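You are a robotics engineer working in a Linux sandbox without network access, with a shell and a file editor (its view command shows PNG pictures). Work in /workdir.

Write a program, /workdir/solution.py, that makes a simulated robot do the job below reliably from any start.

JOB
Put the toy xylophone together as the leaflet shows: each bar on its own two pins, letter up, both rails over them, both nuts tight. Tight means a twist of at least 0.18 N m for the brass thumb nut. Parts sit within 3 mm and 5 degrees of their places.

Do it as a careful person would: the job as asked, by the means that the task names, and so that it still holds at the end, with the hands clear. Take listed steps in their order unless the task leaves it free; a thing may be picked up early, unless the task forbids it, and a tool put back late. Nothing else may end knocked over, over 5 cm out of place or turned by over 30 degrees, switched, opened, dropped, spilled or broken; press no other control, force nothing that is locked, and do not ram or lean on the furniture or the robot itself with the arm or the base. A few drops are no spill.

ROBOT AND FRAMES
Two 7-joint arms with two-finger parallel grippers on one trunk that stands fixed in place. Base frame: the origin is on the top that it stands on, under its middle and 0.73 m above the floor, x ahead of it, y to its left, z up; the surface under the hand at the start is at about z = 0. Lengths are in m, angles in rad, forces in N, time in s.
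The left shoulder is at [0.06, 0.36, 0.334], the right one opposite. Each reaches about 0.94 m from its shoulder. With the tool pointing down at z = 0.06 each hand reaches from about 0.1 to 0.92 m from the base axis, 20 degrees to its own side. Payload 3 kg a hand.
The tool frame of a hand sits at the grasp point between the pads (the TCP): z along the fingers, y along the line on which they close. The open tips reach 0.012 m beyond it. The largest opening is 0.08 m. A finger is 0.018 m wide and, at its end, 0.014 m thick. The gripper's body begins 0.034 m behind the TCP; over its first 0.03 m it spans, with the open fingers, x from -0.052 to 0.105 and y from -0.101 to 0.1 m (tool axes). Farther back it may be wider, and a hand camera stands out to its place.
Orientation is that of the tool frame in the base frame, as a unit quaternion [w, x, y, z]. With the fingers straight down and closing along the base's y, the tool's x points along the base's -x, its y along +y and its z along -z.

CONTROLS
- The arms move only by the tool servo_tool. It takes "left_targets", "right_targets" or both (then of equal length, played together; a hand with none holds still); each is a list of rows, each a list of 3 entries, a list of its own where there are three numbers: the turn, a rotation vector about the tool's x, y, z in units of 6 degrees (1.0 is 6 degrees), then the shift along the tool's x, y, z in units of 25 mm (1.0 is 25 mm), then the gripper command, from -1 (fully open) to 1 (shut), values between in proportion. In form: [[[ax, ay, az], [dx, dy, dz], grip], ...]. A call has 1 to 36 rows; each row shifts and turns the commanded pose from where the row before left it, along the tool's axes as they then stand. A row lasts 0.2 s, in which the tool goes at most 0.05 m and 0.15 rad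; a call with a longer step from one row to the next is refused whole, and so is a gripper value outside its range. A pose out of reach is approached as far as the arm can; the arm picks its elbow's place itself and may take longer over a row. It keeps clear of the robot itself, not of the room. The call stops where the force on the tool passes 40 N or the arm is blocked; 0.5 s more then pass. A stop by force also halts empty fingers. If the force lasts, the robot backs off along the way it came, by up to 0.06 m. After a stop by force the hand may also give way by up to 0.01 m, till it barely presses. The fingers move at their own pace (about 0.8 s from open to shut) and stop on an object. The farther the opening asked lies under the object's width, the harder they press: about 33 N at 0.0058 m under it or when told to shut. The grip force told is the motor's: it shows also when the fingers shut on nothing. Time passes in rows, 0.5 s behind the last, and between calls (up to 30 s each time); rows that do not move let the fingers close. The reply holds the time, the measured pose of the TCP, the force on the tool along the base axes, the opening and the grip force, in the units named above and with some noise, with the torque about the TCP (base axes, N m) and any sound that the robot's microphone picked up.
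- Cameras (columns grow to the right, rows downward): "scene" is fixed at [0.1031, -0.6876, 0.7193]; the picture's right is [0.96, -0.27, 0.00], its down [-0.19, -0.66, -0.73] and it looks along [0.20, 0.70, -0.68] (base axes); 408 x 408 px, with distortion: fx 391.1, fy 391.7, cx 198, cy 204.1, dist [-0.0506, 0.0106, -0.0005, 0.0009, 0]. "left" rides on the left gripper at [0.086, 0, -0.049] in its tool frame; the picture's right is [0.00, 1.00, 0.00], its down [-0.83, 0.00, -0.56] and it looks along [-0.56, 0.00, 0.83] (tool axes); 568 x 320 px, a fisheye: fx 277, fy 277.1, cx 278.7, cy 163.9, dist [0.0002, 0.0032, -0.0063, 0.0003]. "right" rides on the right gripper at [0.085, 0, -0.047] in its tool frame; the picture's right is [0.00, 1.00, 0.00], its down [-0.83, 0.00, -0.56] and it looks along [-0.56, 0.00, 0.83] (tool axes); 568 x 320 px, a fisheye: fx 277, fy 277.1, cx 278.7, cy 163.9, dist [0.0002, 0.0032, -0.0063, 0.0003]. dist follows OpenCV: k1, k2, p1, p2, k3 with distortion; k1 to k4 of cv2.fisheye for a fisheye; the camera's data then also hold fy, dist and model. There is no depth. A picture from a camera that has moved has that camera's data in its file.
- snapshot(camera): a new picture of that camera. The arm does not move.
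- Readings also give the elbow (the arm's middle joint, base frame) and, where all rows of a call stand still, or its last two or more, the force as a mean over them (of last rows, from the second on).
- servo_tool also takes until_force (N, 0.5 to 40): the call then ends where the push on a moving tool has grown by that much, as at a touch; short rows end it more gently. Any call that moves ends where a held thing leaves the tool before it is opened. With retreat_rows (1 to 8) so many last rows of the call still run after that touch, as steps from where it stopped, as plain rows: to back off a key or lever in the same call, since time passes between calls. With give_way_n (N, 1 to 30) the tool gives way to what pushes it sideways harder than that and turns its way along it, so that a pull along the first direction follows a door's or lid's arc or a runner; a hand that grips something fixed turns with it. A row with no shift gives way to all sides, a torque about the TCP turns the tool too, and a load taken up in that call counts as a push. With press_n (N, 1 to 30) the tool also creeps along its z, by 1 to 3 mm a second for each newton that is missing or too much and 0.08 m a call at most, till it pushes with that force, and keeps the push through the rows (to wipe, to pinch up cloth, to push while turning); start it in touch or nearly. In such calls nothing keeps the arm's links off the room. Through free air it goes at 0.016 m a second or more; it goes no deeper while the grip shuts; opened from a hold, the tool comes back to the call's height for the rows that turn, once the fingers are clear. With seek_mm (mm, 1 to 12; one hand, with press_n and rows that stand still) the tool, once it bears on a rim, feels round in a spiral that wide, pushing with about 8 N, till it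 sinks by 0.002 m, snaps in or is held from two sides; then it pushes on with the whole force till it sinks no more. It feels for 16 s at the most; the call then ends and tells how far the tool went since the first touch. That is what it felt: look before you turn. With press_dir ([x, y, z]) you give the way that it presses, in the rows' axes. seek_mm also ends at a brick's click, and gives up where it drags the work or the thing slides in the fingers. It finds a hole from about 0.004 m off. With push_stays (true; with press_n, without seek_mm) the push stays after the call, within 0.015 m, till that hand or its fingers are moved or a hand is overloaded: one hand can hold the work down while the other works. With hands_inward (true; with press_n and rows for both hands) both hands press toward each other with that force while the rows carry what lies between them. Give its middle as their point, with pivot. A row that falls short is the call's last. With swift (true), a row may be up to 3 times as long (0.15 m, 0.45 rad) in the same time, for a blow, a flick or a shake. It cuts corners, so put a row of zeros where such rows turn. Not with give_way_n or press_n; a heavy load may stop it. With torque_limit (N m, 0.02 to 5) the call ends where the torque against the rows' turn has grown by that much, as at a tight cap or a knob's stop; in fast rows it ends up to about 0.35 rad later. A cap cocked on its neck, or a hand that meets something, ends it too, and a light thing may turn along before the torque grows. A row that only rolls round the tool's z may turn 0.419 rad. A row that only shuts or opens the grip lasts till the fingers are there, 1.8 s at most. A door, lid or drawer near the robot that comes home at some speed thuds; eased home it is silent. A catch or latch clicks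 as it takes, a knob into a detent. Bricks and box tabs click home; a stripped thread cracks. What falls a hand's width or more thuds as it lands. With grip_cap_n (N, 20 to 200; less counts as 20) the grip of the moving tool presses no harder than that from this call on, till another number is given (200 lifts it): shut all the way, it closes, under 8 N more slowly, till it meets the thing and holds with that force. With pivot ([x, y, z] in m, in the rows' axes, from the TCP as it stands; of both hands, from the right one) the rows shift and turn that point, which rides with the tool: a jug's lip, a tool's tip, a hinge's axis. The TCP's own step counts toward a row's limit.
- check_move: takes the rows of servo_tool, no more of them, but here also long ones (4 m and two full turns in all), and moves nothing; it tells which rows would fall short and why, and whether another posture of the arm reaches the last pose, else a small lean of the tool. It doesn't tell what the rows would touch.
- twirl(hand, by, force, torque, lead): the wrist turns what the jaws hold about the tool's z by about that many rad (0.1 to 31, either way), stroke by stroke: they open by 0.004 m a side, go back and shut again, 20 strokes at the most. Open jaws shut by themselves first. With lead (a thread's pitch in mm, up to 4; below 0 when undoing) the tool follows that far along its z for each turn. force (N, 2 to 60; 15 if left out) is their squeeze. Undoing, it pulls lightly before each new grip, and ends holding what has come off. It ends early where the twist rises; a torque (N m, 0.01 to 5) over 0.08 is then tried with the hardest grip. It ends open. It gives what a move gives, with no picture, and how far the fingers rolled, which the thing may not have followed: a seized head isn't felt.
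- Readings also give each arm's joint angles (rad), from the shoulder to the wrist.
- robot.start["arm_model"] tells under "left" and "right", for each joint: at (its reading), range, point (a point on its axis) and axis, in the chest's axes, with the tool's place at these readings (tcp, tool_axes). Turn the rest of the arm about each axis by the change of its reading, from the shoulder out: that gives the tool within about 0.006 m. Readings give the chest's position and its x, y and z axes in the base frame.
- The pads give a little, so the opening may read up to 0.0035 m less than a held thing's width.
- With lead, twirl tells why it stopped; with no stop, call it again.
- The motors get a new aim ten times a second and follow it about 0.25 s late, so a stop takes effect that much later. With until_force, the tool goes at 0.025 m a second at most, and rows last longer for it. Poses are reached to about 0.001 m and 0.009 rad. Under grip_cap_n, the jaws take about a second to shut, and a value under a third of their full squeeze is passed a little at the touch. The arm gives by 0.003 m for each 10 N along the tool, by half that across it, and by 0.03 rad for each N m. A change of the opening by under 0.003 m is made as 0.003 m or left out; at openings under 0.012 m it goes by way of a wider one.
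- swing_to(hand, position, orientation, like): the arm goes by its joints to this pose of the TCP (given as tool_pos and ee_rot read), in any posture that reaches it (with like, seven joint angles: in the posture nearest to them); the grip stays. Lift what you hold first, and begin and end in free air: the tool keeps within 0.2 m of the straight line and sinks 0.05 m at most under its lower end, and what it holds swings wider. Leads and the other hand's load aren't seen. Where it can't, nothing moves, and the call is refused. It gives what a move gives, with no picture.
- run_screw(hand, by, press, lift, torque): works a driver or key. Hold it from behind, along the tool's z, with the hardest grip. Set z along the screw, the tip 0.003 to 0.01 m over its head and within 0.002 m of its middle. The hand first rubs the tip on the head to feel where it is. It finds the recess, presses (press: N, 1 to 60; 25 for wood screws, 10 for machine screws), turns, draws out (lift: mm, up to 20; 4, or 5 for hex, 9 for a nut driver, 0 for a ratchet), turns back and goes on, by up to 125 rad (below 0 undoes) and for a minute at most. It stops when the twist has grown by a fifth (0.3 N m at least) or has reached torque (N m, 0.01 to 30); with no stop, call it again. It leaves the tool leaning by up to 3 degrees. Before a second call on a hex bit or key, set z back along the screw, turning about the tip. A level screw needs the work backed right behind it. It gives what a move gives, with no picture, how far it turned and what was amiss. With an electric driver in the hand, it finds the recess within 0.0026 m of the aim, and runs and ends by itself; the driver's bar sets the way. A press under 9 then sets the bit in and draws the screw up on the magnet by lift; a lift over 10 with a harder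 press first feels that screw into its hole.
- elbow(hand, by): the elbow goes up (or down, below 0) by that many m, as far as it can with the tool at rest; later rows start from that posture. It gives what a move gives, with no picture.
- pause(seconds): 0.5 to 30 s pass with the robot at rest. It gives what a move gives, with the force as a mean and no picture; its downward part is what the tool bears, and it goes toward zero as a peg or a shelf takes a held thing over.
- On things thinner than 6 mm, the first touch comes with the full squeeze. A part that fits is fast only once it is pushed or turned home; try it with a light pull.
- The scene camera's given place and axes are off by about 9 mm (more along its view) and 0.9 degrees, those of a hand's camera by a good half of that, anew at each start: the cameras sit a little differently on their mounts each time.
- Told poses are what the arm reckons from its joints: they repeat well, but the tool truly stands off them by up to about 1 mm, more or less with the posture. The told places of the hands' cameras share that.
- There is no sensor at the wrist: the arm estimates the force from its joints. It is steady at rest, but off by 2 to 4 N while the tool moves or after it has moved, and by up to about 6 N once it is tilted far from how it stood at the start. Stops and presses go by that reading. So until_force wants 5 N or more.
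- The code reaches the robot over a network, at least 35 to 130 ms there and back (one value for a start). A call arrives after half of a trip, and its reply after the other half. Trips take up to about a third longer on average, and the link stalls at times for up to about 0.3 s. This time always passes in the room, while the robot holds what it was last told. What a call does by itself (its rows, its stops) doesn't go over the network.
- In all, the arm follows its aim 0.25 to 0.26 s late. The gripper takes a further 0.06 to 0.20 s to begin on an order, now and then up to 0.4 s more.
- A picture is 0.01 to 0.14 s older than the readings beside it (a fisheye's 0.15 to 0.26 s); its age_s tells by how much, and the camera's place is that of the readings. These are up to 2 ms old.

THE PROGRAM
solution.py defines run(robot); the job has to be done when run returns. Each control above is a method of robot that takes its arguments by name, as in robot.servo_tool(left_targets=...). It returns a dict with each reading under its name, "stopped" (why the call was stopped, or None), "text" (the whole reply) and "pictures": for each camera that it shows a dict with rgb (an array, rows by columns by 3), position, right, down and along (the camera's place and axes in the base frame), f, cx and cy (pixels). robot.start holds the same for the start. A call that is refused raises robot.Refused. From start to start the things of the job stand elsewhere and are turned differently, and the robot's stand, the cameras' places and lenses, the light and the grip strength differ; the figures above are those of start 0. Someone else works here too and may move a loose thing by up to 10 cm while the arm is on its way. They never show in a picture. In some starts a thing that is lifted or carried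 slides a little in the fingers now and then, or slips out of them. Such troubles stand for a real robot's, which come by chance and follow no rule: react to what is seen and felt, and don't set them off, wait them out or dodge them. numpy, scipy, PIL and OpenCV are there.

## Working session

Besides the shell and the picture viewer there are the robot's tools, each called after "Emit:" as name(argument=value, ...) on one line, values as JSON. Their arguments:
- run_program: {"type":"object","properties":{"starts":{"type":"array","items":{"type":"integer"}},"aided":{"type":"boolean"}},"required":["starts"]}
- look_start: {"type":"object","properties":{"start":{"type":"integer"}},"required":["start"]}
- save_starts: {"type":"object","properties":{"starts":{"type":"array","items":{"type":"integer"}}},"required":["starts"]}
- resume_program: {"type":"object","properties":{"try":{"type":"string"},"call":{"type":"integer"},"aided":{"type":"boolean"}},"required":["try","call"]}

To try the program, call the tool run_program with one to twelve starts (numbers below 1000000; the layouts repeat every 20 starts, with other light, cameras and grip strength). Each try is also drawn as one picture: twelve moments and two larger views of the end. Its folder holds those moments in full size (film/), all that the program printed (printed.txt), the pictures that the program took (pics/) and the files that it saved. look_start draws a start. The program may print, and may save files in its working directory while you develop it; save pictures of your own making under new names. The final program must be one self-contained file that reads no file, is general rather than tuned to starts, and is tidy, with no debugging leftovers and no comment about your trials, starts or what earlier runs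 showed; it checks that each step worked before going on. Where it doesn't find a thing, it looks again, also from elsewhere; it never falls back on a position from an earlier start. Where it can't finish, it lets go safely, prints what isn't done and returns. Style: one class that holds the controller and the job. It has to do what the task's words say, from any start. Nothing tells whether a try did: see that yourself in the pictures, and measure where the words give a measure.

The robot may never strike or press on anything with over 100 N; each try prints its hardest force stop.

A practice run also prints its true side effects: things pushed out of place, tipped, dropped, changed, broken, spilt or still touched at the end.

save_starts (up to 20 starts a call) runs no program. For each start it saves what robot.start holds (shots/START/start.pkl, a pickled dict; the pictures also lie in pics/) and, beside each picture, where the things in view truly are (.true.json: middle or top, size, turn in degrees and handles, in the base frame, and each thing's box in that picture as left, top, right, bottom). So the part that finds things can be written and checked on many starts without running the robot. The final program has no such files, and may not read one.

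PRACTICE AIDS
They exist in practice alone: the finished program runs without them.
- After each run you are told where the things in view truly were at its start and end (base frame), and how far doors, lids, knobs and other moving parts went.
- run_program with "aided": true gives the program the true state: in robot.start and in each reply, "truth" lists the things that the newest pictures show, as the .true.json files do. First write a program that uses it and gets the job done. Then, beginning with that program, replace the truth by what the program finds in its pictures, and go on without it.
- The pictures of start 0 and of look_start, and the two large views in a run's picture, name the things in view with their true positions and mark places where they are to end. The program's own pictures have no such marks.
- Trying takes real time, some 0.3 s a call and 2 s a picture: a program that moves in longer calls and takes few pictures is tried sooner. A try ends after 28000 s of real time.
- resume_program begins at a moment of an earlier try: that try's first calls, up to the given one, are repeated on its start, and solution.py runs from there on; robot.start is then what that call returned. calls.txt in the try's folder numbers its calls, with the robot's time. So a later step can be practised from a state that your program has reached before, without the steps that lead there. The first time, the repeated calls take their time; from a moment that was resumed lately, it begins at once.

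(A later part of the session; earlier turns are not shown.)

```bash
cd /workdir; python3 -c "
import json,pickle
for s in range(20):
    d=pickle.load(open(f'shots/{s}/start.pkl','rb'))
    print('==',s,d['left_tool_pos'],d['right_tool_pos'],d['chest position'],d['pictures']['scene']['position'],d['pictures']['scene']['along'],d['pictures']['scene']['rgb'].shape,d['pictures']['left']['rgb'].shape)
    t={}
    for c in ['scene','left','right']:
        for th in json.load(open(f'shots/{s}/pics/000_{c}.true.json'))['things']:
            t[(th['name'],tuple(th['centre']))]=th
    for th in t.values(): print('   ',th['name'],th['centre'],th.get('size'),th.get('yaw'),th.get('tilt'))
"
```

```text
== 0 [0.6187, 0.159, 0.3341] [0.4526, -0.2452, 0.3292] [0.0001, -0.0001, 0.3339] [ 0.1031 -0.6876  0.7193] [ 0.1983  0.7028 -0.6832] (408, 408, 3) (320, 568, 3)
    xylophone frame [0.266, 0.02, 0.035] [0.313, 0.16, 0.069] 6.0 0
    blue tone bar [0.293, 0.275, 0.021] [0.024, 0.115, 0.009] -90.0 0
    red tone bar [0.293, 0.325, 0.021] [0.024, 0.151, 0.009] -90.0 0
    pink tone bar [0.293, 0.375, 0.021] [0.024, 0.101, 0.009] -90.0 0
    yellow tone bar [0.293, 0.425, 0.021] [0.024, 0.137, 0.009] -90.0 0
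    keeper rail [0.35, 0.475, 0.021] [0.31, 0.016, 0.009] 0.0 0
    green tone bar [0.287, -0.162, 0.021] [0.024, 0.13, 0.009] -94.0 0
    purple tone bar [0.284, -0.212, 0.021] [0.024, 0.108, 0.009] -94.0 0
    orange tone bar [0.281, -0.262, 0.021] [0.024, 0.144, 0.009] -94.0 0
    teal tone bar [0.278, -0.312, 0.021] [0.024, 0.122, 0.009] -94.0 0
    keeper rail [0.332, -0.365, 0.021] [0.31, 0.016, 0.009] -4.0 0
    brass thumb nut [0.453, 0.306, 0.017] [0.026, 0.026, 0.018] 60.0 0
    brass thumb nut [0.496, -0.284, 0.009] [0.026, 0.026, 0.018] 113.0 0
    xylophone leaflet [0.615, 0.043, 0.133] [0.42, 0.193, 0.265] -89.0 0
    pale parts board [0.333, -0.265, 0.01] [0.25, 0.29, 0.019] -94.0 0
    window sash [0.852, 0.007, 0.685] None None None
== 1 [0.5611, 0.0583, 0.3071] [0.4775, -0.4797, 0.3318] [0.0001, -0.0002, 0.334] [-0.087  -0.1478  1.0729] [ 0.296   0.1071 -0.9492] (408, 408, 3) (320, 568, 3)
    xylophone frame [0.264, 0.009, 0.035] [0.313, 0.16, 0.069] -88.0 0
    blue tone bar [0.242, 0.225, 0.021] [0.024, 0.115, 0.009] -90.0 0
    red tone bar [0.242, 0.275, 0.021] [0.024, 0.151, 0.009] -90.0 0
    pink tone bar [0.242, 0.325, 0.021] [0.024, 0.101, 0.009] -90.0 0
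    yellow tone bar [0.242, 0.375, 0.021] [0.024, 0.137, 0.009] -90.0 0
    keeper rail [0.3, 0.425, 0.021] [0.31, 0.016, 0.009] 0.0 0
    green tone bar [0.229, -0.195, 0.021] [0.024, 0.13, 0.009] -89.0 0
    purple tone bar [0.23, -0.245, 0.021] [0.024, 0.108, 0.009] -89.0 0
    orange tone bar [0.231, -0.295, 0.021] [0.024, 0.144, 0.009] -89.0 0
    teal tone bar [0.232, -0.345, 0.021] [0.024, 0.122, 0.009] -89.0 0
    keeper rail [0.291, -0.393, 0.021] [0.31, 0.016, 0.009] 1.0 0
    brass thumb nut [0.405, 0.32, 0.017] [0.026, 0.026, 0.018] 151.0 0
    brass thumb nut [0.348, -0.301, 0.017] [0.026, 0.026, 0.018] 15.0 0
    xylophone leaflet [0.573, -0.001, 0.133] [0.42, 0.193, 0.265] -91.0 0
    pale parts board [0.284, -0.294, 0.01] [0.25, 0.29, 0.019] -89.0 0
== 2 [0.6157, 0.083, 0.3231] [0.5402, -0.4376, 0.2938] [-0.0001, -0.0001, 0.334] [ 0.0602 -0.7202  0.7298] [ 0.3928  0.6064 -0.6914] (408, 408, 3) (320, 568, 3)
    xylophone frame [0.283, 0.027, 0.035] [0.313, 0.16, 0.069] -90.0 0
    blue tone bar [0.293, 0.225, 0.021] [0.024, 0.115, 0.009] -90.0 0
    red tone bar [0.293, 0.275, 0.021] [0.024, 0.151, 0.009] -90.0 0
    pink tone bar [0.293, 0.325, 0.021] [0.024, 0.101, 0.009] -90.0 0
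    yellow tone bar [0.293, 0.375, 0.021] [0.024, 0.137, 0.009] -90.0 0
    keeper rail [0.35, 0.425, 0.021] [0.31, 0.016, 0.009] 0.0 0
    green tone bar [0.293, -0.205, 0.021] [0.024, 0.13, 0.009] -90.0 0
    purple tone bar [0.293, -0.255, 0.021] [0.024, 0.108, 0.009] -90.0 0
    orange tone bar [0.293, -0.305, 0.021] [0.024, 0.144, 0.009] -90.0 0
    teal tone bar [0.293, -0.355, 0.021] [0.024, 0.122, 0.009] -90.0 0
    keeper rail [0.35, -0.405, 0.021] [0.31, 0.016, 0.009] 0.0 0
    brass thumb nut [0.474, 0.254, 0.017] [0.026, 0.026, 0.018] -116.0 0
    brass thumb nut [0.409, -0.36, 0.017] [0.026, 0.026, 0.018] -148.0 0
    xylophone leaflet [0.615, 0.045, 0.133] [0.42, 0.193, 0.265] -88.0 0
    pale parts board [0.345, -0.305, 0.01] [0.25, 0.29, 0.019] -90.0 0
== 3 [0.6831, 0.0424, 0.2765] [0.4731, -0.3307, 0.3253] [-0.0, -0.0, 0.3339] [ 0.0255 -0.798   0.521 ] [ 0.4247  0.7523 -0.5038] (408, 408, 3) (320, 568, 3)
    xylophone frame [0.308, 0.008, 0.035] [0.313, 0.16, 0.069] -104.0 0
    blue tone bar [0.293, 0.225, 0.021] [0.024, 0.115, 0.009] -90.0 0
    red tone bar [0.293, 0.275, 0.021] [0.024, 0.151, 0.009] -90.0 0
    pink tone bar [0.293, 0.325, 0.021] [0.024, 0.101, 0.009] -90.0 0
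    yellow tone bar [0.293, 0.375, 0.021] [0.024, 0.137, 0.009] -90.0 0
    keeper rail [0.35, 0.425, 0.021] [0.31, 0.016, 0.009] 0.0 0
    green tone bar [0.28, -0.21, 0.021] [0.024, 0.13, 0.009] -91.0 0
    purple tone bar [0.279, -0.26, 0.021] [0.024, 0.108, 0.009] -91.0 0
    orange tone bar [0.278, -0.31, 0.021] [0.024, 0.144, 0.009] -91.0 0
    teal tone bar [0.277, -0.36, 0.021] [0.024, 0.122, 0.009] -91.0 0
    keeper rail [0.334, -0.411, 0.021] [0.31, 0.016, 0.009] -1.0 0
    brass thumb nut [0.438, 0.335, 0.017] [0.026, 0.026, 0.018] -107.0 0
    brass thumb nut [0.399, -0.287, 0.017] [0.026, 0.026, 0.018] -62.0 0
    xylophone leaflet [0.603, -0.061, 0.133] [0.42, 0.193, 0.265] -91.0 0
    pale parts board [0.33, -0.311, 0.01] [0.25, 0.29, 0.019] -91.0 0
== 4 [0.579, 0.1688, 0.296] [0.4501, -0.3709, 0.3244] [0.0, 0.0001, 0.3342] [ 0.0938 -0.6934  0.7607] [ 0.2253  0.6384 -0.736 ] (408, 408, 3) (320, 568, 3)
    xylophone frame [0.352, 0.027, 0.035] [0.313, 0.16, 0.069] -90.0 0
    blue tone bar [0.293, 0.225, 0.021] [0.024, 0.115, 0.009] -90.0 0
    red tone bar [0.293, 0.275, 0.021] [0.024, 0.151, 0.009] -90.0 0
    pink tone bar [0.293, 0.325, 0.021] [0.024, 0.101, 0.009] -90.0 0
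    yellow tone bar [0.293, 0.375, 0.021] [0.024, 0.137, 0.009] -90.0 0
    keeper rail [0.35, 0.425, 0.021] [0.31, 0.016, 0.009] 0.0 0
    green tone bar [0.282, -0.195, 0.021] [0.024, 0.13, 0.009] -92.0 0
    purple tone bar [0.28, -0.245, 0.021] [0.024, 0.108, 0.009] -92.0 0
    orange tone bar [0.278, -0.295, 0.021] [0.024, 0.144, 0.009] -92.0 0
    teal tone bar [0.276, -0.345, 0.021] [0.024, 0.122, 0.009] -92.0 0
    keeper rail [0.331, -0.398, 0.021] [0.31, 0.016, 0.009] -2.0 0
    brass thumb nut [0.451, 0.298, 0.017] [0.026, 0.026, 0.018] 137.0 0
    brass thumb nut [0.402, -0.236, 0.017] [0.026, 0.026, 0.018] 137.0 0
    xylophone leaflet [0.608, -0.048, 0.133] [0.42, 0.193, 0.265] -88.0 0
    pale parts board [0.33, -0.297, 0.01] [0.25, 0.29, 0.019] -92.0 0
    dark parts board [0.345, 0.325, 0.01] [0.25, 0.29, 0.019] -90.0 0
== 5 [0.5181, 0.0319, 0.3253] [0.4145, -0.3885, 0.2981] [0.0001, 0.0001, 0.3338] [-0.0951 -0.0051  0.8786] [ 0.4102 -0.0317 -0.9114] (408, 408, 3) (320, 568, 3)
    xylophone frame [0.296, 0.012, 0.035] [0.313, 0.16, 0.069] -94.0 0
    blue tone bar [0.292, 0.225, 0.021] [0.024, 0.115, 0.009] -90.0 0
    red tone bar [0.292, 0.275, 0.021] [0.024, 0.151, 0.009] -90.0 0
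    pink tone bar [0.292, 0.325, 0.021] [0.024, 0.101, 0.009] -90.0 0
    yellow tone bar [0.292, 0.375, 0.021] [0.024, 0.137, 0.009] -90.0 0
    keeper rail [0.35, 0.425, 0.021] [0.31, 0.016, 0.009] 0.0 0
    green tone bar [0.293, -0.204, 0.021] [0.024, 0.13, 0.009] -90.0 0
    purple tone bar [0.293, -0.254, 0.021] [0.024, 0.108, 0.009] -90.0 0
    orange tone bar [0.293, -0.304, 0.021] [0.024, 0.144, 0.009] -90.0 0
    teal tone bar [0.293, -0.354, 0.021] [0.024, 0.122, 0.009] -90.0 0
    keeper rail [0.35, -0.404, 0.021] [0.31, 0.016, 0.009] 0.0 0
    brass thumb nut [0.5, 0.326, 0.011] [0.026, 0.026, 0.018] 80.0 44
    brass thumb nut [0.409, -0.346, 0.017] [0.026, 0.026, 0.018] -140.0 0
    xylophone leaflet [0.602, 0.01, 0.133] [0.42, 0.193, 0.265] -90.0 0
    pale parts board [0.345, -0.304, 0.01] [0.25, 0.29, 0.019] -90.0 0
    window handle [0.779, 0.107, 0.644] None None None
== 6 [0.5542, 0.0787, 0.2657] [0.4841, -0.2977, 0.2677] [-0.0, 0.0, 0.334] [-0.0016 -0.0222  1.0784] [ 0.2791  0.0103 -0.9602] (408, 408, 3) (320, 568, 3)
    xylophone frame [0.356, 0.013, 0.035] [0.313, 0.16, 0.069] 100.0 0
    blue tone bar [0.292, 0.225, 0.021] [0.024, 0.115, 0.009] -90.0 0
    red tone bar [0.292, 0.275, 0.021] [0.024, 0.151, 0.009] -90.0 0
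    pink tone bar [0.292, 0.325, 0.021] [0.024, 0.101, 0.009] -90.0 0
    yellow tone bar [0.292, 0.375, 0.021] [0.024, 0.137, 0.009] -90.0 0
    keeper rail [0.35, 0.425, 0.021] [0.31, 0.016, 0.009] 0.0 0
    green tone bar [0.277, -0.206, 0.021] [0.024, 0.13, 0.009] -91.0 0
    purple tone bar [0.276, -0.256, 0.021] [0.024, 0.108, 0.009] -91.0 0
    orange tone bar [0.276, -0.306, 0.021] [0.024, 0.144, 0.009] -91.0 0
    teal tone bar [0.275, -0.356, 0.021] [0.024, 0.122, 0.009] -91.0 0
    keeper rail [0.332, -0.407, 0.021] [0.31, 0.016, 0.009] -1.0 0
    brass thumb nut [0.5, 0.259, 0.011] [0.026, 0.026, 0.018] -23.0 46
    brass thumb nut [0.464, -0.287, 0.017] [0.026, 0.026, 0.018] -32.0 0
    xylophone leaflet [0.604, 0.015, 0.133] [0.42, 0.193, 0.265] -90.0 0
    pale parts board [0.328, -0.307, 0.01] [0.25, 0.29, 0.019] -91.0 0
    dark parts board [0.345, 0.325, 0.01] [0.25, 0.29, 0.019] -90.0 0
== 7 [0.6509, 0.2122, 0.2967] [0.6094, -0.3107, 0.3575] [-0.0, -0.0001, 0.334] [ 0.0584 -0.823   0.3462] [ 0.4574  0.841  -0.2889] (408, 408, 3) (320, 568, 3)
    xylophone frame [0.273, 0.063, 0.035] [0.313, 0.16, 0.069] -85.0 0
    blue tone bar [0.292, 0.275, 0.021] [0.024, 0.115, 0.009] -90.0 0
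    red tone bar [0.292, 0.325, 0.021] [0.024, 0.151, 0.009] -90.0 0
    pink tone bar [0.292, 0.375, 0.021] [0.024, 0.101, 0.009] -90.0 0
    yellow tone bar [0.292, 0.425, 0.021] [0.024, 0.137, 0.009] -90.0 0
    keeper rail [0.35, 0.475, 0.021] [0.31, 0.016, 0.009] 0.0 0
    green tone bar [0.277, -0.17, 0.021] [0.024, 0.13, 0.009] -87.0 0
    purple tone bar [0.279, -0.22, 0.021] [0.024, 0.108, 0.009] -87.0 0
    orange tone bar [0.282, -0.27, 0.021] [0.024, 0.144, 0.009] -87.0 0
    teal tone bar [0.285, -0.32, 0.021] [0.024, 0.122, 0.009] -87.0 0
    keeper rail [0.345, -0.366, 0.021] [0.31, 0.016, 0.009] 3.0 0
    brass thumb nut [0.507, 0.328, 0.013] [0.026, 0.026, 0.018] 95.0 90
    brass thumb nut [0.408, -0.321, 0.017] [0.026, 0.026, 0.018] 78.0 0
    xylophone leaflet [0.614, 0.052, 0.133] [0.42, 0.193, 0.265] -89.0 0
== 8 [0.6043, 0.1092, 0.3212] [0.5094, -0.4371, 0.2634] [0.0001, -0.0001, 0.3342] [ 0.0495 -0.1048  1.0825] [ 0.2258  0.0783 -0.971 ] (408, 408, 3) (320, 568, 3)
    xylophone frame [0.275, 0.002, 0.035] [0.313, 0.16, 0.069] -93.0 0
    blue tone bar [0.292, 0.225, 0.021] [0.024, 0.115, 0.009] -90.0 0
    red tone bar [0.292, 0.275, 0.021] [0.024, 0.151, 0.009] -90.0 0
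    pink tone bar [0.292, 0.325, 0.021] [0.024, 0.101, 0.009] -90.0 0
    yellow tone bar [0.292, 0.375, 0.021] [0.024, 0.137, 0.009] -90.0 0
    keeper rail [0.35, 0.425, 0.021] [0.31, 0.016, 0.009] 0.0 0
    green tone bar [0.293, -0.222, 0.021] [0.024, 0.13, 0.009] -91.0 0
    purple tone bar [0.291, -0.272, 0.021] [0.024, 0.108, 0.009] -91.0 0
    orange tone bar [0.29, -0.322, 0.021] [0.024, 0.144, 0.009] -91.0 0
    teal tone bar [0.289, -0.372, 0.021] [0.024, 0.122, 0.009] -91.0 0
    keeper rail [0.345, -0.423, 0.021] [0.31, 0.016, 0.009] -1.0 0
    brass thumb nut [0.479, 0.311, 0.017] [0.026, 0.026, 0.018] -45.0 0
    brass thumb nut [0.504, -0.244, 0.011] [0.026, 0.026, 0.018] 160.0 45
    xylophone leaflet [0.604, 0.001, 0.133] [0.42, 0.193, 0.265] -90.0 0
    pale parts board [0.343, -0.323, 0.01] [0.25, 0.29, 0.019] -91.0 0
== 9 [0.5524, 0.0912, 0.2611] [0.5674, -0.3751, 0.326] [0.0002, -0.0, 0.3341] [ 0.021  -0.0764  1.0908] [ 0.233   0.0502 -0.9712] (408, 408, 3) (320, 568, 3)
    xylophone frame [0.28, 0.009, 0.035] [0.313, 0.16, 0.069] -91.0 0
    blue tone bar [0.293, 0.225, 0.021] [0.024, 0.115, 0.009] -90.0 0
    red tone bar [0.293, 0.275, 0.021] [0.024, 0.151, 0.009] -90.0 0
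    pink tone bar [0.293, 0.325, 0.021] [0.024, 0.101, 0.009] -90.0 0
    yellow tone bar [0.293, 0.375, 0.021] [0.024, 0.137, 0.009] -90.0 0
    keeper rail [0.35, 0.425, 0.021] [0.31, 0.016, 0.009] 0.0 0
    green tone bar [0.283, -0.219, 0.021] [0.024, 0.13, 0.009] -88.0 0
    purple tone bar [0.285, -0.269, 0.021] [0.024, 0.108, 0.009] -88.0 0
    orange tone bar [0.286, -0.319, 0.021] [0.024, 0.144, 0.009] -88.0 0
    teal tone bar [0.287, -0.369, 0.021] [0.024, 0.122, 0.009] -88.0 0
    keeper rail [0.346, -0.417, 0.021] [0.31, 0.016, 0.009] 2.0 0
    brass thumb nut [0.467, 0.365, 0.017] [0.026, 0.026, 0.018] 66.0 0
    brass thumb nut [0.381, -0.272, 0.017] [0.026, 0.026, 0.018] -64.0 0
    xylophone leaflet [0.615, 0.034, 0.133] [0.42, 0.193, 0.265] -88.0 0
    pale parts board [0.339, -0.318, 0.01] [0.25, 0.29, 0.019] -88.0 0
    dark parts board [0.345, 0.325, 0.01] [0.25, 0.29, 0.019] -90.0 0
== 10 [0.5249, 0.0565, 0.3138] [0.4862, -0.3387, 0.2587] [0.0, -0.0, 0.334] [-0.1044 -0.9783  0.9386] [ 0.369   0.6457 -0.6685] (408, 408, 3) (320, 568, 3)
    xylophone frame [0.357, 0.009, 0.035] [0.313, 0.16, 0.069] -91.0 0
    blue tone bar [0.292, 0.225, 0.021] [0.024, 0.115, 0.009] -90.0 0
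    red tone bar [0.292, 0.275, 0.021] [0.024, 0.151, 0.009] -90.0 0
    pink tone bar [0.292, 0.325, 0.021] [0.024, 0.101, 0.009] -90.0 0
    yellow tone bar [0.292, 0.375, 0.021] [0.024, 0.137, 0.009] -90.0 0
    keeper rail [0.35, 0.425, 0.021] [0.31, 0.016, 0.009] 0.0 0
    green tone bar [0.293, -0.198, 0.021] [0.024, 0.13, 0.009] -94.0 0
    purple tone bar [0.289, -0.247, 0.021] [0.024, 0.108, 0.009] -94.0 0
    orange tone bar [0.285, -0.297, 0.021] [0.024, 0.144, 0.009] -94.0 0
    teal tone bar [0.281, -0.347, 0.021] [0.024, 0.122, 0.009] -94.0 0
    keeper rail [0.335, -0.401, 0.021] [0.31, 0.016, 0.009] -4.0 0
    brass thumb nut [0.483, 0.383, 0.017] [0.026, 0.026, 0.018] -84.0 0
    brass thumb nut [0.433, -0.221, 0.017] [0.026, 0.026, 0.018] 62.0 0
    xylophone leaflet [0.624, 0.021, 0.133] [0.42, 0.193, 0.265] -89.0 0
    pale parts board [0.338, -0.301, 0.01] [0.25, 0.29, 0.019] -94.0 0
    dark parts board [0.345, 0.325, 0.01] [0.25, 0.29, 0.019] -90.0 0
== 11 [0.6071, 0.0913, 0.3342] [0.3833, -0.3652, 0.359] [0.0001, -0.0001, 0.334] [ 0.0472 -0.7506  0.666 ] [ 0.2795  0.7275 -0.6266] (408, 408, 3) (320, 568, 3)
    xylophone frame [0.224, -0.041, 0.035] [0.313, 0.16, 0.069] 180.0 0
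    blue tone bar [0.293, 0.225, 0.021] [0.024, 0.115, 0.009] -90.0 0
    red tone bar [0.293, 0.275, 0.021] [0.024, 0.151, 0.009] -90.0 0
    pink tone bar [0.293, 0.325, 0.021] [0.024, 0.101, 0.009] -90.0 0
    yellow tone bar [0.293, 0.375, 0.021] [0.024, 0.137, 0.009] -90.0 0
    keeper rail [0.35, 0.425, 0.021] [0.31, 0.016, 0.009] 0.0 0
    green tone bar [0.287, -0.19, 0.021] [0.024, 0.13, 0.009] -93.0 0
    purple tone bar [0.285, -0.239, 0.021] [0.024, 0.108, 0.009] -93.0 0
    orange tone bar [0.282, -0.289, 0.021] [0.024, 0.144, 0.009] -93.0 0
    teal tone bar [0.279, -0.339, 0.021] [0.024, 0.122, 0.009] -93.0 0
    keeper rail [0.334, -0.392, 0.021] [0.31, 0.016, 0.009] -3.0 0
    brass thumb nut [0.468, 0.261, 0.017] [0.026, 0.026, 0.018] -152.0 0
    brass thumb nut [0.423, -0.195, 0.017] [0.026, 0.026, 0.018] 121.0 0
    xylophone leaflet [0.608, 0.008, 0.133] [0.42, 0.193, 0.265] -91.0 0
    pale parts board [0.334, -0.292, 0.01] [0.25, 0.29, 0.019] -93.0 0
    window sash [0.852, -0.043, 0.685] None None None
== 12 [0.4846, 0.0271, 0.3478] [0.4887, -0.459, 0.3584] [0.0001, 0.0001, 0.334] [-0.0351 -0.0047  1.101 ] [ 0.2467 -0.0508 -0.9678] (408, 408, 3) (320, 568, 3)
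    xylophone frame [0.26, -0.039, 0.035] [0.313, 0.16, 0.069] -89.0 0
    blue tone bar [0.242, 0.16, 0.021] [0.024, 0.115, 0.009] -90.0 0
    red tone bar [0.242, 0.21, 0.021] [0.024, 0.151, 0.009] -90.0 0
    pink tone bar [0.242, 0.26, 0.021] [0.024, 0.101, 0.009] -90.0 0
    yellow tone bar [0.242, 0.31, 0.021] [0.024, 0.137, 0.009] -90.0 0
    keeper rail [0.299, 0.36, 0.021] [0.31, 0.016, 0.009] 0.0 0
    green tone bar [0.234, -0.248, 0.021] [0.024, 0.13, 0.009] -93.0 0
    purple tone bar [0.231, -0.298, 0.021] [0.024, 0.108, 0.009] -93.0 0
    orange tone bar [0.228, -0.348, 0.021] [0.024, 0.144, 0.009] -93.0 0
    teal tone bar [0.225, -0.397, 0.021] [0.024, 0.122, 0.009] -93.0 0
    keeper rail [0.279, -0.451, 0.021] [0.31, 0.016, 0.009] -3.0 0
    brass thumb nut [0.431, 0.303, 0.017] [0.026, 0.026, 0.018] 146.0 0
    brass thumb nut [0.373, -0.25, 0.017] [0.026, 0.026, 0.018] -151.0 0
    xylophone leaflet [0.556, -0.038, 0.133] [0.42, 0.193, 0.265] -89.0 0
    pale parts board [0.28, -0.351, 0.01] [0.25, 0.29, 0.019] -93.0 0
== 13 [0.5551, 0.0712, 0.3548] [0.5366, -0.3564, 0.349] [-0.0001, 0.0001, 0.3341] [-0.0085 -0.7437  0.652 ] [ 0.4521  0.6527 -0.6079] (408, 408, 3) (320, 568, 3)
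    xylophone frame [0.353, 0.013, 0.035] [0.313, 0.16, 0.069] -81.0 0
    blue tone bar [0.292, 0.225, 0.021] [0.024, 0.115, 0.009] -90.0 0
    red tone bar [0.292, 0.275, 0.021] [0.024, 0.151, 0.009] -90.0 0
    pink tone bar [0.292, 0.325, 0.021] [0.024, 0.101, 0.009] -90.0 0
    yellow tone bar [0.292, 0.375, 0.021] [0.024, 0.137, 0.009] -90.0 0
    keeper rail [0.35, 0.425, 0.021] [0.31, 0.016, 0.009] 0.0 0
    green tone bar [0.287, -0.199, 0.021] [0.024, 0.13, 0.009] -92.0 0
    purple tone bar [0.285, -0.249, 0.021] [0.024, 0.108, 0.009] -92.0 0
    orange tone bar [0.283, -0.299, 0.021] [0.024, 0.144, 0.009] -92.0 0
    teal tone bar [0.281, -0.349, 0.021] [0.024, 0.122, 0.009] -92.0 0
    keeper rail [0.337, -0.401, 0.021] [0.31, 0.016, 0.009] -2.0 0
    brass thumb nut [0.458, 0.322, 0.017] [0.026, 0.026, 0.018] -9.0 0
    brass thumb nut [0.499, -0.228, 0.009] [0.026, 0.026, 0.018] 56.0 0
    xylophone leaflet [0.61, 0.034, 0.133] [0.42, 0.193, 0.265] -91.0 0
    pale parts board [0.335, -0.301, 0.01] [0.25, 0.29, 0.019] -92.0 0
== 14 [0.583, 0.0593, 0.3014] [0.4357, -0.3149, 0.2737] [-0.0001, -0.0001, 0.3341] [ 0.0864 -0.0483  1.1057] [ 0.1677  0.0596 -0.984 ] (408, 408, 3) (320, 568, 3)
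    xylophone frame [0.32, -0.016, 0.035] [0.313, 0.16, 0.069] 97.0 0
    blue tone bar [0.293, 0.225, 0.021] [0.024, 0.115, 0.009] -90.0 0
    red tone bar [0.293, 0.275, 0.021] [0.024, 0.151, 0.009] -90.0 0
    pink tone bar [0.293, 0.325, 0.021] [0.024, 0.101, 0.009] -90.0 0
    yellow tone bar [0.293, 0.375, 0.021] [0.024, 0.137, 0.009] -90.0 0
    keeper rail [0.35, 0.425, 0.021] [0.31, 0.016, 0.009] 0.0 0
    green tone bar [0.295, -0.224, 0.021] [0.024, 0.13, 0.009] -90.0 0
    purple tone bar [0.295, -0.274, 0.021] [0.024, 0.108, 0.009] -90.0 0
    orange tone bar [0.295, -0.324, 0.021] [0.024, 0.144, 0.009] -90.0 0
    teal tone bar [0.295, -0.374, 0.021] [0.024, 0.122, 0.009] -90.0 0
    keeper rail [0.352, -0.424, 0.021] [0.31, 0.016, 0.009] 0.0 0
    brass thumb nut [0.4, 0.238, 0.017] [0.026, 0.026, 0.018] -138.0 0
    brass thumb nut [0.442, -0.342, 0.017] [0.026, 0.026, 0.018] -177.0 0
    xylophone leaflet [0.62, 0.006, 0.133] [0.42, 0.193, 0.265] -90.0 0
    pale parts board [0.347, -0.324, 0.01] [0.25, 0.29, 0.019] -90.0 0
== 15 [0.5496, 0.0906, 0.3606] [0.5836, -0.3423, 0.3262] [0.0, 0.0001, 0.3338] [0.0215 0.7543 0.6705] [ 0.4124 -0.671  -0.6161] (408, 408, 3) (320, 568, 3)
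    xylophone frame [0.325, 0.026, 0.035] [0.313, 0.16, 0.069] 8.0 0
    blue tone bar [0.293, 0.225, 0.021] [0.024, 0.115, 0.009] -90.0 0
    red tone bar [0.292, 0.275, 0.021] [0.024, 0.151, 0.009] -90.0 0
    pink tone bar [0.292, 0.325, 0.021] [0.024, 0.101, 0.009] -90.0 0
    yellow tone bar [0.292, 0.375, 0.021] [0.024, 0.137, 0.009] -90.0 0
    keeper rail [0.35, 0.425, 0.021] [0.31, 0.016, 0.009] 0.0 0
    green tone bar [0.282, -0.204, 0.021] [0.024, 0.13, 0.009] -89.0 0
    purple tone bar [0.283, -0.254, 0.021] [0.024, 0.108, 0.009] -89.0 0
    orange tone bar [0.284, -0.304, 0.021] [0.024, 0.144, 0.009] -89.0 0
    teal tone bar [0.284, -0.354, 0.021] [0.024, 0.122, 0.009] -89.0 0
    keeper rail [0.342, -0.403, 0.021] [0.31, 0.016, 0.009] 1.0 0
    brass thumb nut [0.474, 0.182, 0.013] [0.026, 0.026, 0.018] -4.0 90
    brass thumb nut [0.405, -0.188, 0.017] [0.026, 0.026, 0.018] -100.0 0
    xylophone leaflet [0.611, 0.034, 0.133] [0.42, 0.193, 0.265] -89.0 0
    pale parts board [0.336, -0.303, 0.01] [0.25, 0.29, 0.019] -89.0 0
== 16 [0.5511, 0.0411, 0.32] [0.5503, -0.3983, 0.3233] [0.0001, -0.0001, 0.3339] [0.0825 0.7335 0.752 ] [ 0.3223 -0.6178 -0.7173] (408, 408, 3) (320, 568, 3)
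    xylophone frame [0.295, 0.009, 0.035] [0.313, 0.16, 0.069] -170.0 0
    blue tone bar [0.292, 0.225, 0.021] [0.024, 0.115, 0.009] -90.0 0
    red tone bar [0.292, 0.275, 0.021] [0.024, 0.151, 0.009] -90.0 0
    pink tone bar [0.292, 0.325, 0.021] [0.024, 0.101, 0.009] -90.0 0
    yellow tone bar [0.292, 0.375, 0.021] [0.024, 0.137, 0.009] -90.0 0
    keeper rail [0.35, 0.425, 0.021] [0.31, 0.016, 0.009] 0.0 0
    green tone bar [0.287, -0.226, 0.021] [0.024, 0.13, 0.009] -90.0 0
    purple tone bar [0.287, -0.276, 0.021] [0.024, 0.108, 0.009] -90.0 0
    orange tone bar [0.287, -0.326, 0.021] [0.024, 0.144, 0.009] -90.0 0
    teal tone bar [0.286, -0.376, 0.021] [0.024, 0.122, 0.009] -90.0 0
    keeper rail [0.344, -0.427, 0.021] [0.31, 0.016, 0.009] 0.0 0
    brass thumb nut [0.483, 0.279, 0.017] [0.026, 0.026, 0.018] 41.0 0
    brass thumb nut [0.432, -0.254, 0.017] [0.026, 0.026, 0.018] 108.0 0
    xylophone leaflet [0.62, -0.006, 0.133] [0.42, 0.193, 0.265] -90.0 0
    pale parts board [0.339, -0.327, 0.01] [0.25, 0.29, 0.019] -90.0 0
== 17 [0.5573, 0.0517, 0.261] [0.4506, -0.3613, 0.3249] [-0.0001, 0.0001, 0.334] [-0.0504 -0.0085  1.0623] [ 0.3506  0.0013 -0.9365] (408, 408, 3) (320, 568, 3)
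    xylophone frame [0.372, 0.008, 0.035] [0.313, 0.16, 0.069] 75.0 0
    blue tone bar [0.293, 0.225, 0.021] [0.024, 0.115, 0.009] -90.0 0
    red tone bar [0.293, 0.275, 0.021] [0.024, 0.151, 0.009] -90.0 0
    pink tone bar [0.293, 0.325, 0.021] [0.024, 0.101, 0.009] -90.0 0
    yellow tone bar [0.293, 0.375, 0.021] [0.024, 0.137, 0.009] -90.0 0
    keeper rail [0.35, 0.425, 0.021] [0.31, 0.016, 0.009] 0.0 0
    green tone bar [0.293, -0.205, 0.021] [0.024, 0.13, 0.009] -90.0 0
    purple tone bar [0.293, -0.255, 0.021] [0.024, 0.108, 0.009] -90.0 0
    orange tone bar [0.293, -0.305, 0.021] [0.024, 0.144, 0.009] -90.0 0
    teal tone bar [0.293, -0.355, 0.021] [0.024, 0.122, 0.009] -90.0 0
    keeper rail [0.35, -0.405, 0.021] [0.31, 0.016, 0.009] 0.0 0
    brass thumb nut [0.48, 0.356, 0.017] [0.026, 0.026, 0.018] -101.0 0
    brass thumb nut [0.473, -0.301, 0.017] [0.026, 0.026, 0.018] 100.0 0
    xylophone leaflet [0.621, -0.012, 0.133] [0.42, 0.193, 0.265] -88.0 0
    pale parts board [0.345, -0.305, 0.01] [0.25, 0.29, 0.019] -90.0 0
    dark parts board [0.345, 0.325, 0.01] [0.25, 0.29, 0.019] -90.0 0
== 18 [0.6519, 0.1322, 0.3356] [0.4705, -0.4288, 0.3035] [-0.0001, -0.0, 0.334] [ 0.0194 -0.8464  0.3652] [ 0.4791  0.8208 -0.3111] (408, 408, 3) (320, 568, 3)
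    xylophone frame [0.289, 0.011, 0.035] [0.313, 0.16, 0.069] -78.0 0
    blue tone bar [0.292, 0.225, 0.021] [0.024, 0.115, 0.009] -90.0 0
    red tone bar [0.292, 0.275, 0.021] [0.024, 0.151, 0.009] -90.0 0
    pink tone bar [0.292, 0.325, 0.021] [0.024, 0.101, 0.009] -90.0 0
    yellow tone bar [0.292, 0.375, 0.021] [0.024, 0.137, 0.009] -90.0 0
    keeper rail [0.35, 0.425, 0.021] [0.31, 0.016, 0.009] 0.0 0
    green tone bar [0.289, -0.217, 0.021] [0.024, 0.13, 0.009] -89.0 0
    purple tone bar [0.289, -0.267, 0.021] [0.024, 0.108, 0.009] -89.0 0
    orange tone bar [0.29, -0.317, 0.021] [0.024, 0.144, 0.009] -89.0 0
    teal tone bar [0.291, -0.367, 0.021] [0.024, 0.122, 0.009] -89.0 0
    keeper rail [0.349, -0.416, 0.021] [0.31, 0.016, 0.009] 1.0 0
    brass thumb nut [0.47, 0.211, 0.017] [0.026, 0.026, 0.018] 90.0 0
    brass thumb nut [0.435, -0.34, 0.017] [0.026, 0.026, 0.018] -166.0 0
    xylophone leaflet [0.618, -0.025, 0.133] [0.42, 0.193, 0.265] -92.0 0
    pale parts board [0.343, -0.316, 0.01] [0.25, 0.29, 0.019] -89.0 0
    window sash [0.852, -0.042, 0.685] None None None
== 19 [0.5466, 0.1195, 0.257] [0.5845, -0.3684, 0.355] [-0.0001, 0.0001, 0.3341] [ 0.0417 -0.729   0.7023] [ 0.4184  0.6111 -0.6719] (408, 408, 3) (320, 568, 3)
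    xylophone frame [0.283, 0.006, 0.035] [0.313, 0.16, 0.069] -88.0 0
    blue tone bar [0.293, 0.225, 0.021] [0.024, 0.115, 0.009] -90.0 0
    red tone bar [0.293, 0.275, 0.021] [0.024, 0.151, 0.009] -90.0 0
    pink tone bar [0.293, 0.325, 0.021] [0.024, 0.101, 0.009] -90.0 0
    yellow tone bar [0.293, 0.375, 0.021] [0.024, 0.137, 0.009] -90.0 0
    keeper rail [0.35, 0.425, 0.021] [0.31, 0.016, 0.009] 0.0 0
    green tone bar [0.275, -0.208, 0.021] [0.024, 0.13, 0.009] -89.0 0
    purple tone bar [0.276, -0.258, 0.021] [0.024, 0.108, 0.009] -89.0 0
    orange tone bar [0.277, -0.308, 0.021] [0.024, 0.144, 0.009] -89.0 0
    teal tone bar [0.278, -0.358, 0.021] [0.024, 0.122, 0.009] -89.0 0
    keeper rail [0.337, -0.407, 0.021] [0.31, 0.016, 0.009] 1.0 0
    brass thumb nut [0.419, 0.359, 0.017] [0.026, 0.026, 0.018] -17.0 0
    brass thumb nut [0.458, -0.214, 0.017] [0.026, 0.026, 0.018] -36.0 0
    xylophone leaflet [0.617, -0.013, 0.133] [0.42, 0.193, 0.265] -88.0 0
    dark parts board [0.345, 0.325, 0.01] [0.25, 0.29, 0.019] -90.0 0
    pale parts board [0.33, -0.307, 0.01] [0.25, 0.29, 0.019] -89.0 0
```

```bash
cd /workdir; python3 -c "
import pickle,numpy as np,cv2
ims=[pickle.load(open(f'shots/{s}/start.pkl','rb'))['pictures']['scene']['rgb'] for s in range(20)]
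ims=[cv2.resize(i,(408,408)) for i in ims]
for k in range(2):
    a=ims[k*10:k*10+10]+[np.zeros_like(ims[0])]*2
    m=np.vstack([np.hstack(a[r*4:r*4+4]) for r in range(3)])
    cv2.imwrite(f'/tmp/m{k}.png',m[...,::-1])
cv2.imwrite('/tmp/s0.png',cv2.resize(ims[0],None,fx=3,fy=3,interpolation=cv2.INTER_CUBIC)[...,::-1])
"
```

```text
(no output)
```

View /tmp/m0.png

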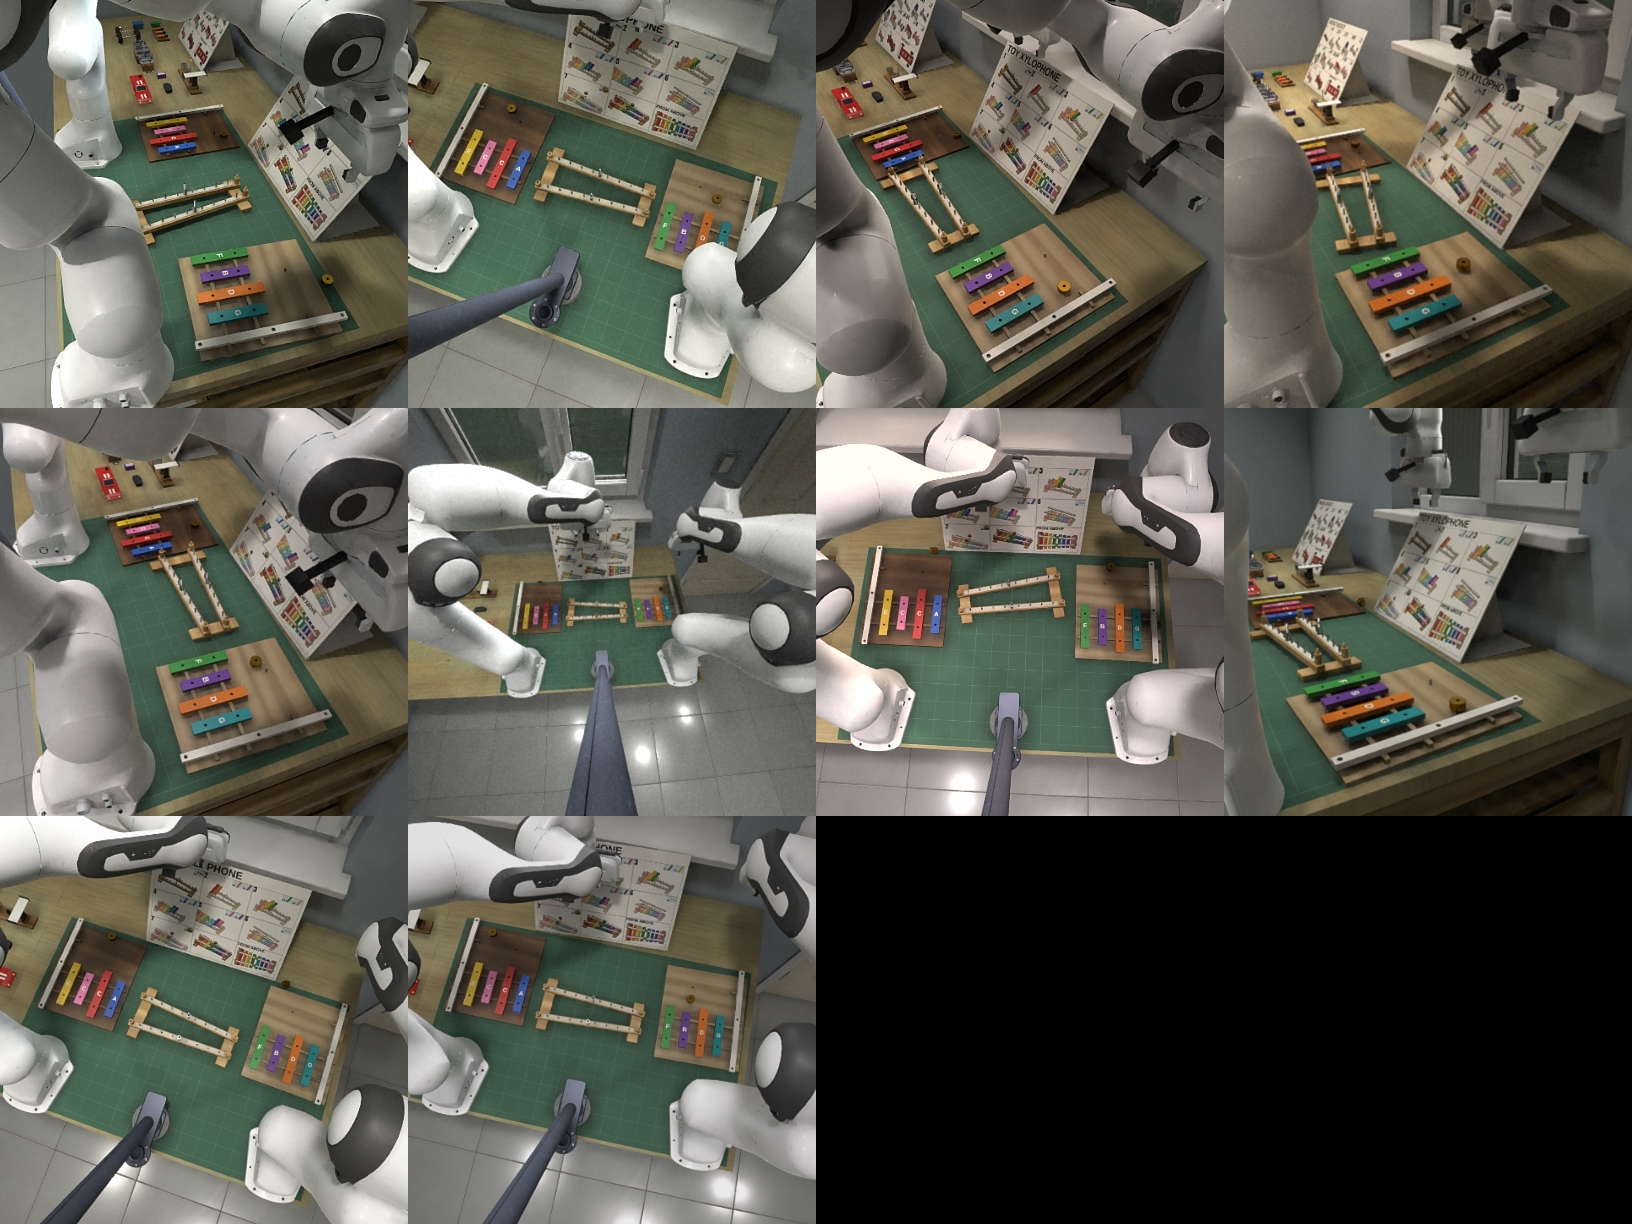

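View /tmp/s0.png

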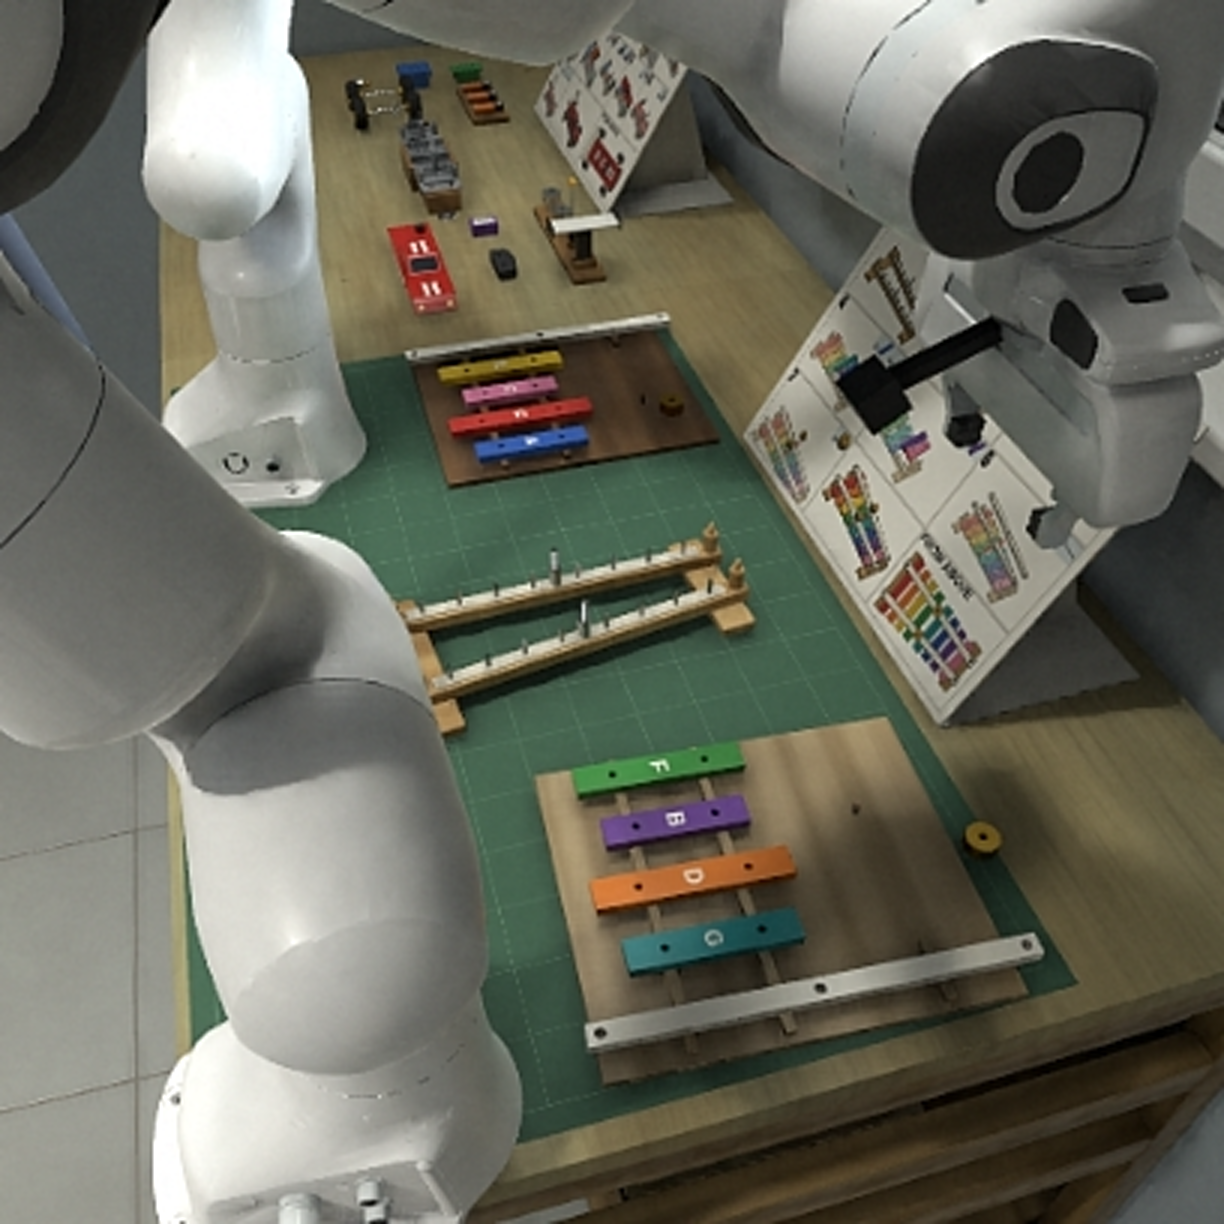

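View /tmp/m1.png

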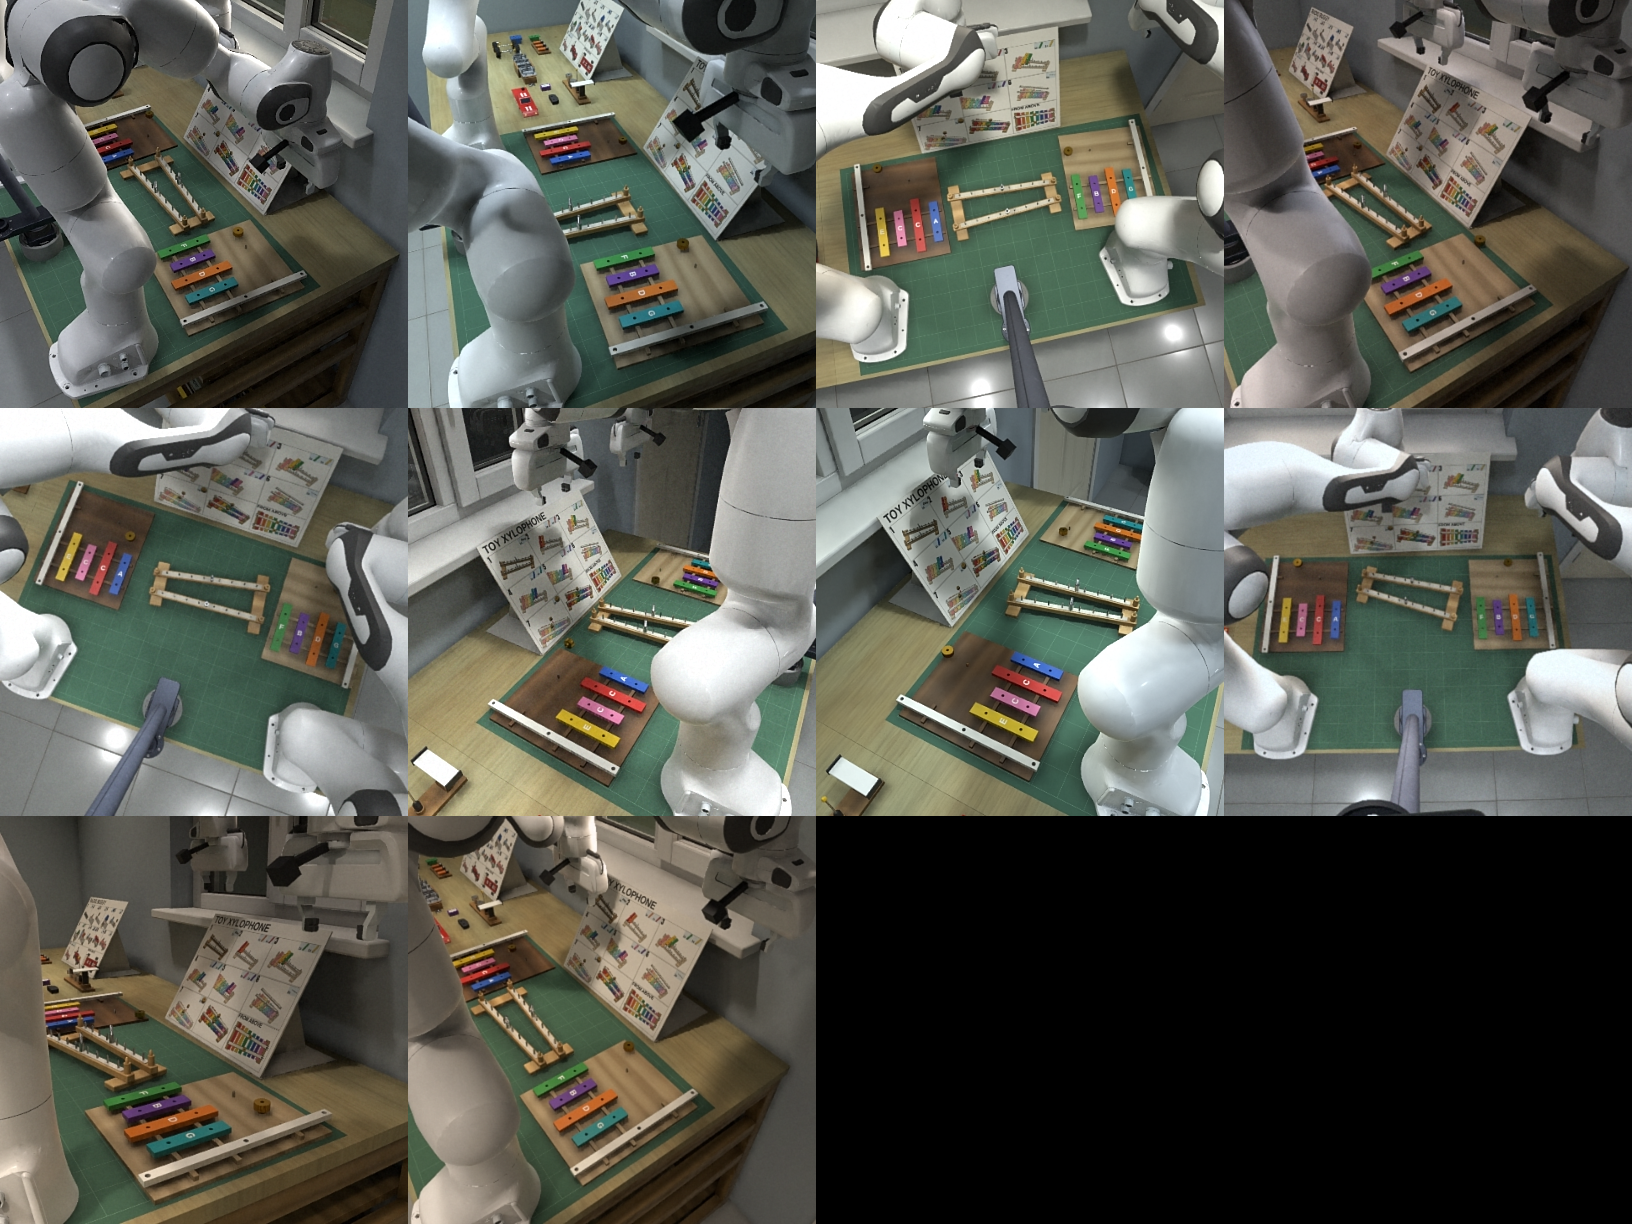

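Emit:
look_start(start=7)

```text
time: 0.0
left_tool_pos: [0.6509, 0.2122, 0.2967]
left_ee_rot: [0.0, 0.0, 1.0, 0.0]
left_wrist_force: [0.0, 0.0, 0.0]
left_wrist_torque: [0.0, 0.0, 0.0]
left_opening: 0.0799
left_grasp_force: 0.0
left_joint angles: [0.162, 0.215, 0.089, 1.883, -0.021, 1.044, 0.26]
left_elbow: [0.205, 0.3289, 0.625]
right_tool_pos: [0.6094, -0.3107, 0.3575]
right_ee_rot: [-0.001, 0.0, 1.0, 0.0]
right_wrist_force: [0.0, 0.0, 0.0]
right_wrist_torque: [0.0, 0.0, 0.0]
right_opening: 0.0799
right_grasp_force: 0.0
right_joint angles: [0.072, -0.005, 0.017, 2.009, 0.0, 1.14, 0.089]
right_elbow: [0.1401, -0.3529, 0.6511]
chest position: [-0.0, -0.0001, 0.334]
chest axes: [[1.0, 0.0, 0.0], [0.0, 1.0, 0.0], [0.0, 0.0, 1.0]]
pictures: runs/002_start7/pics/000_scene.png, runs/002_start7/pics/000_right.png, runs/002_start7/pics/000_left.png
```

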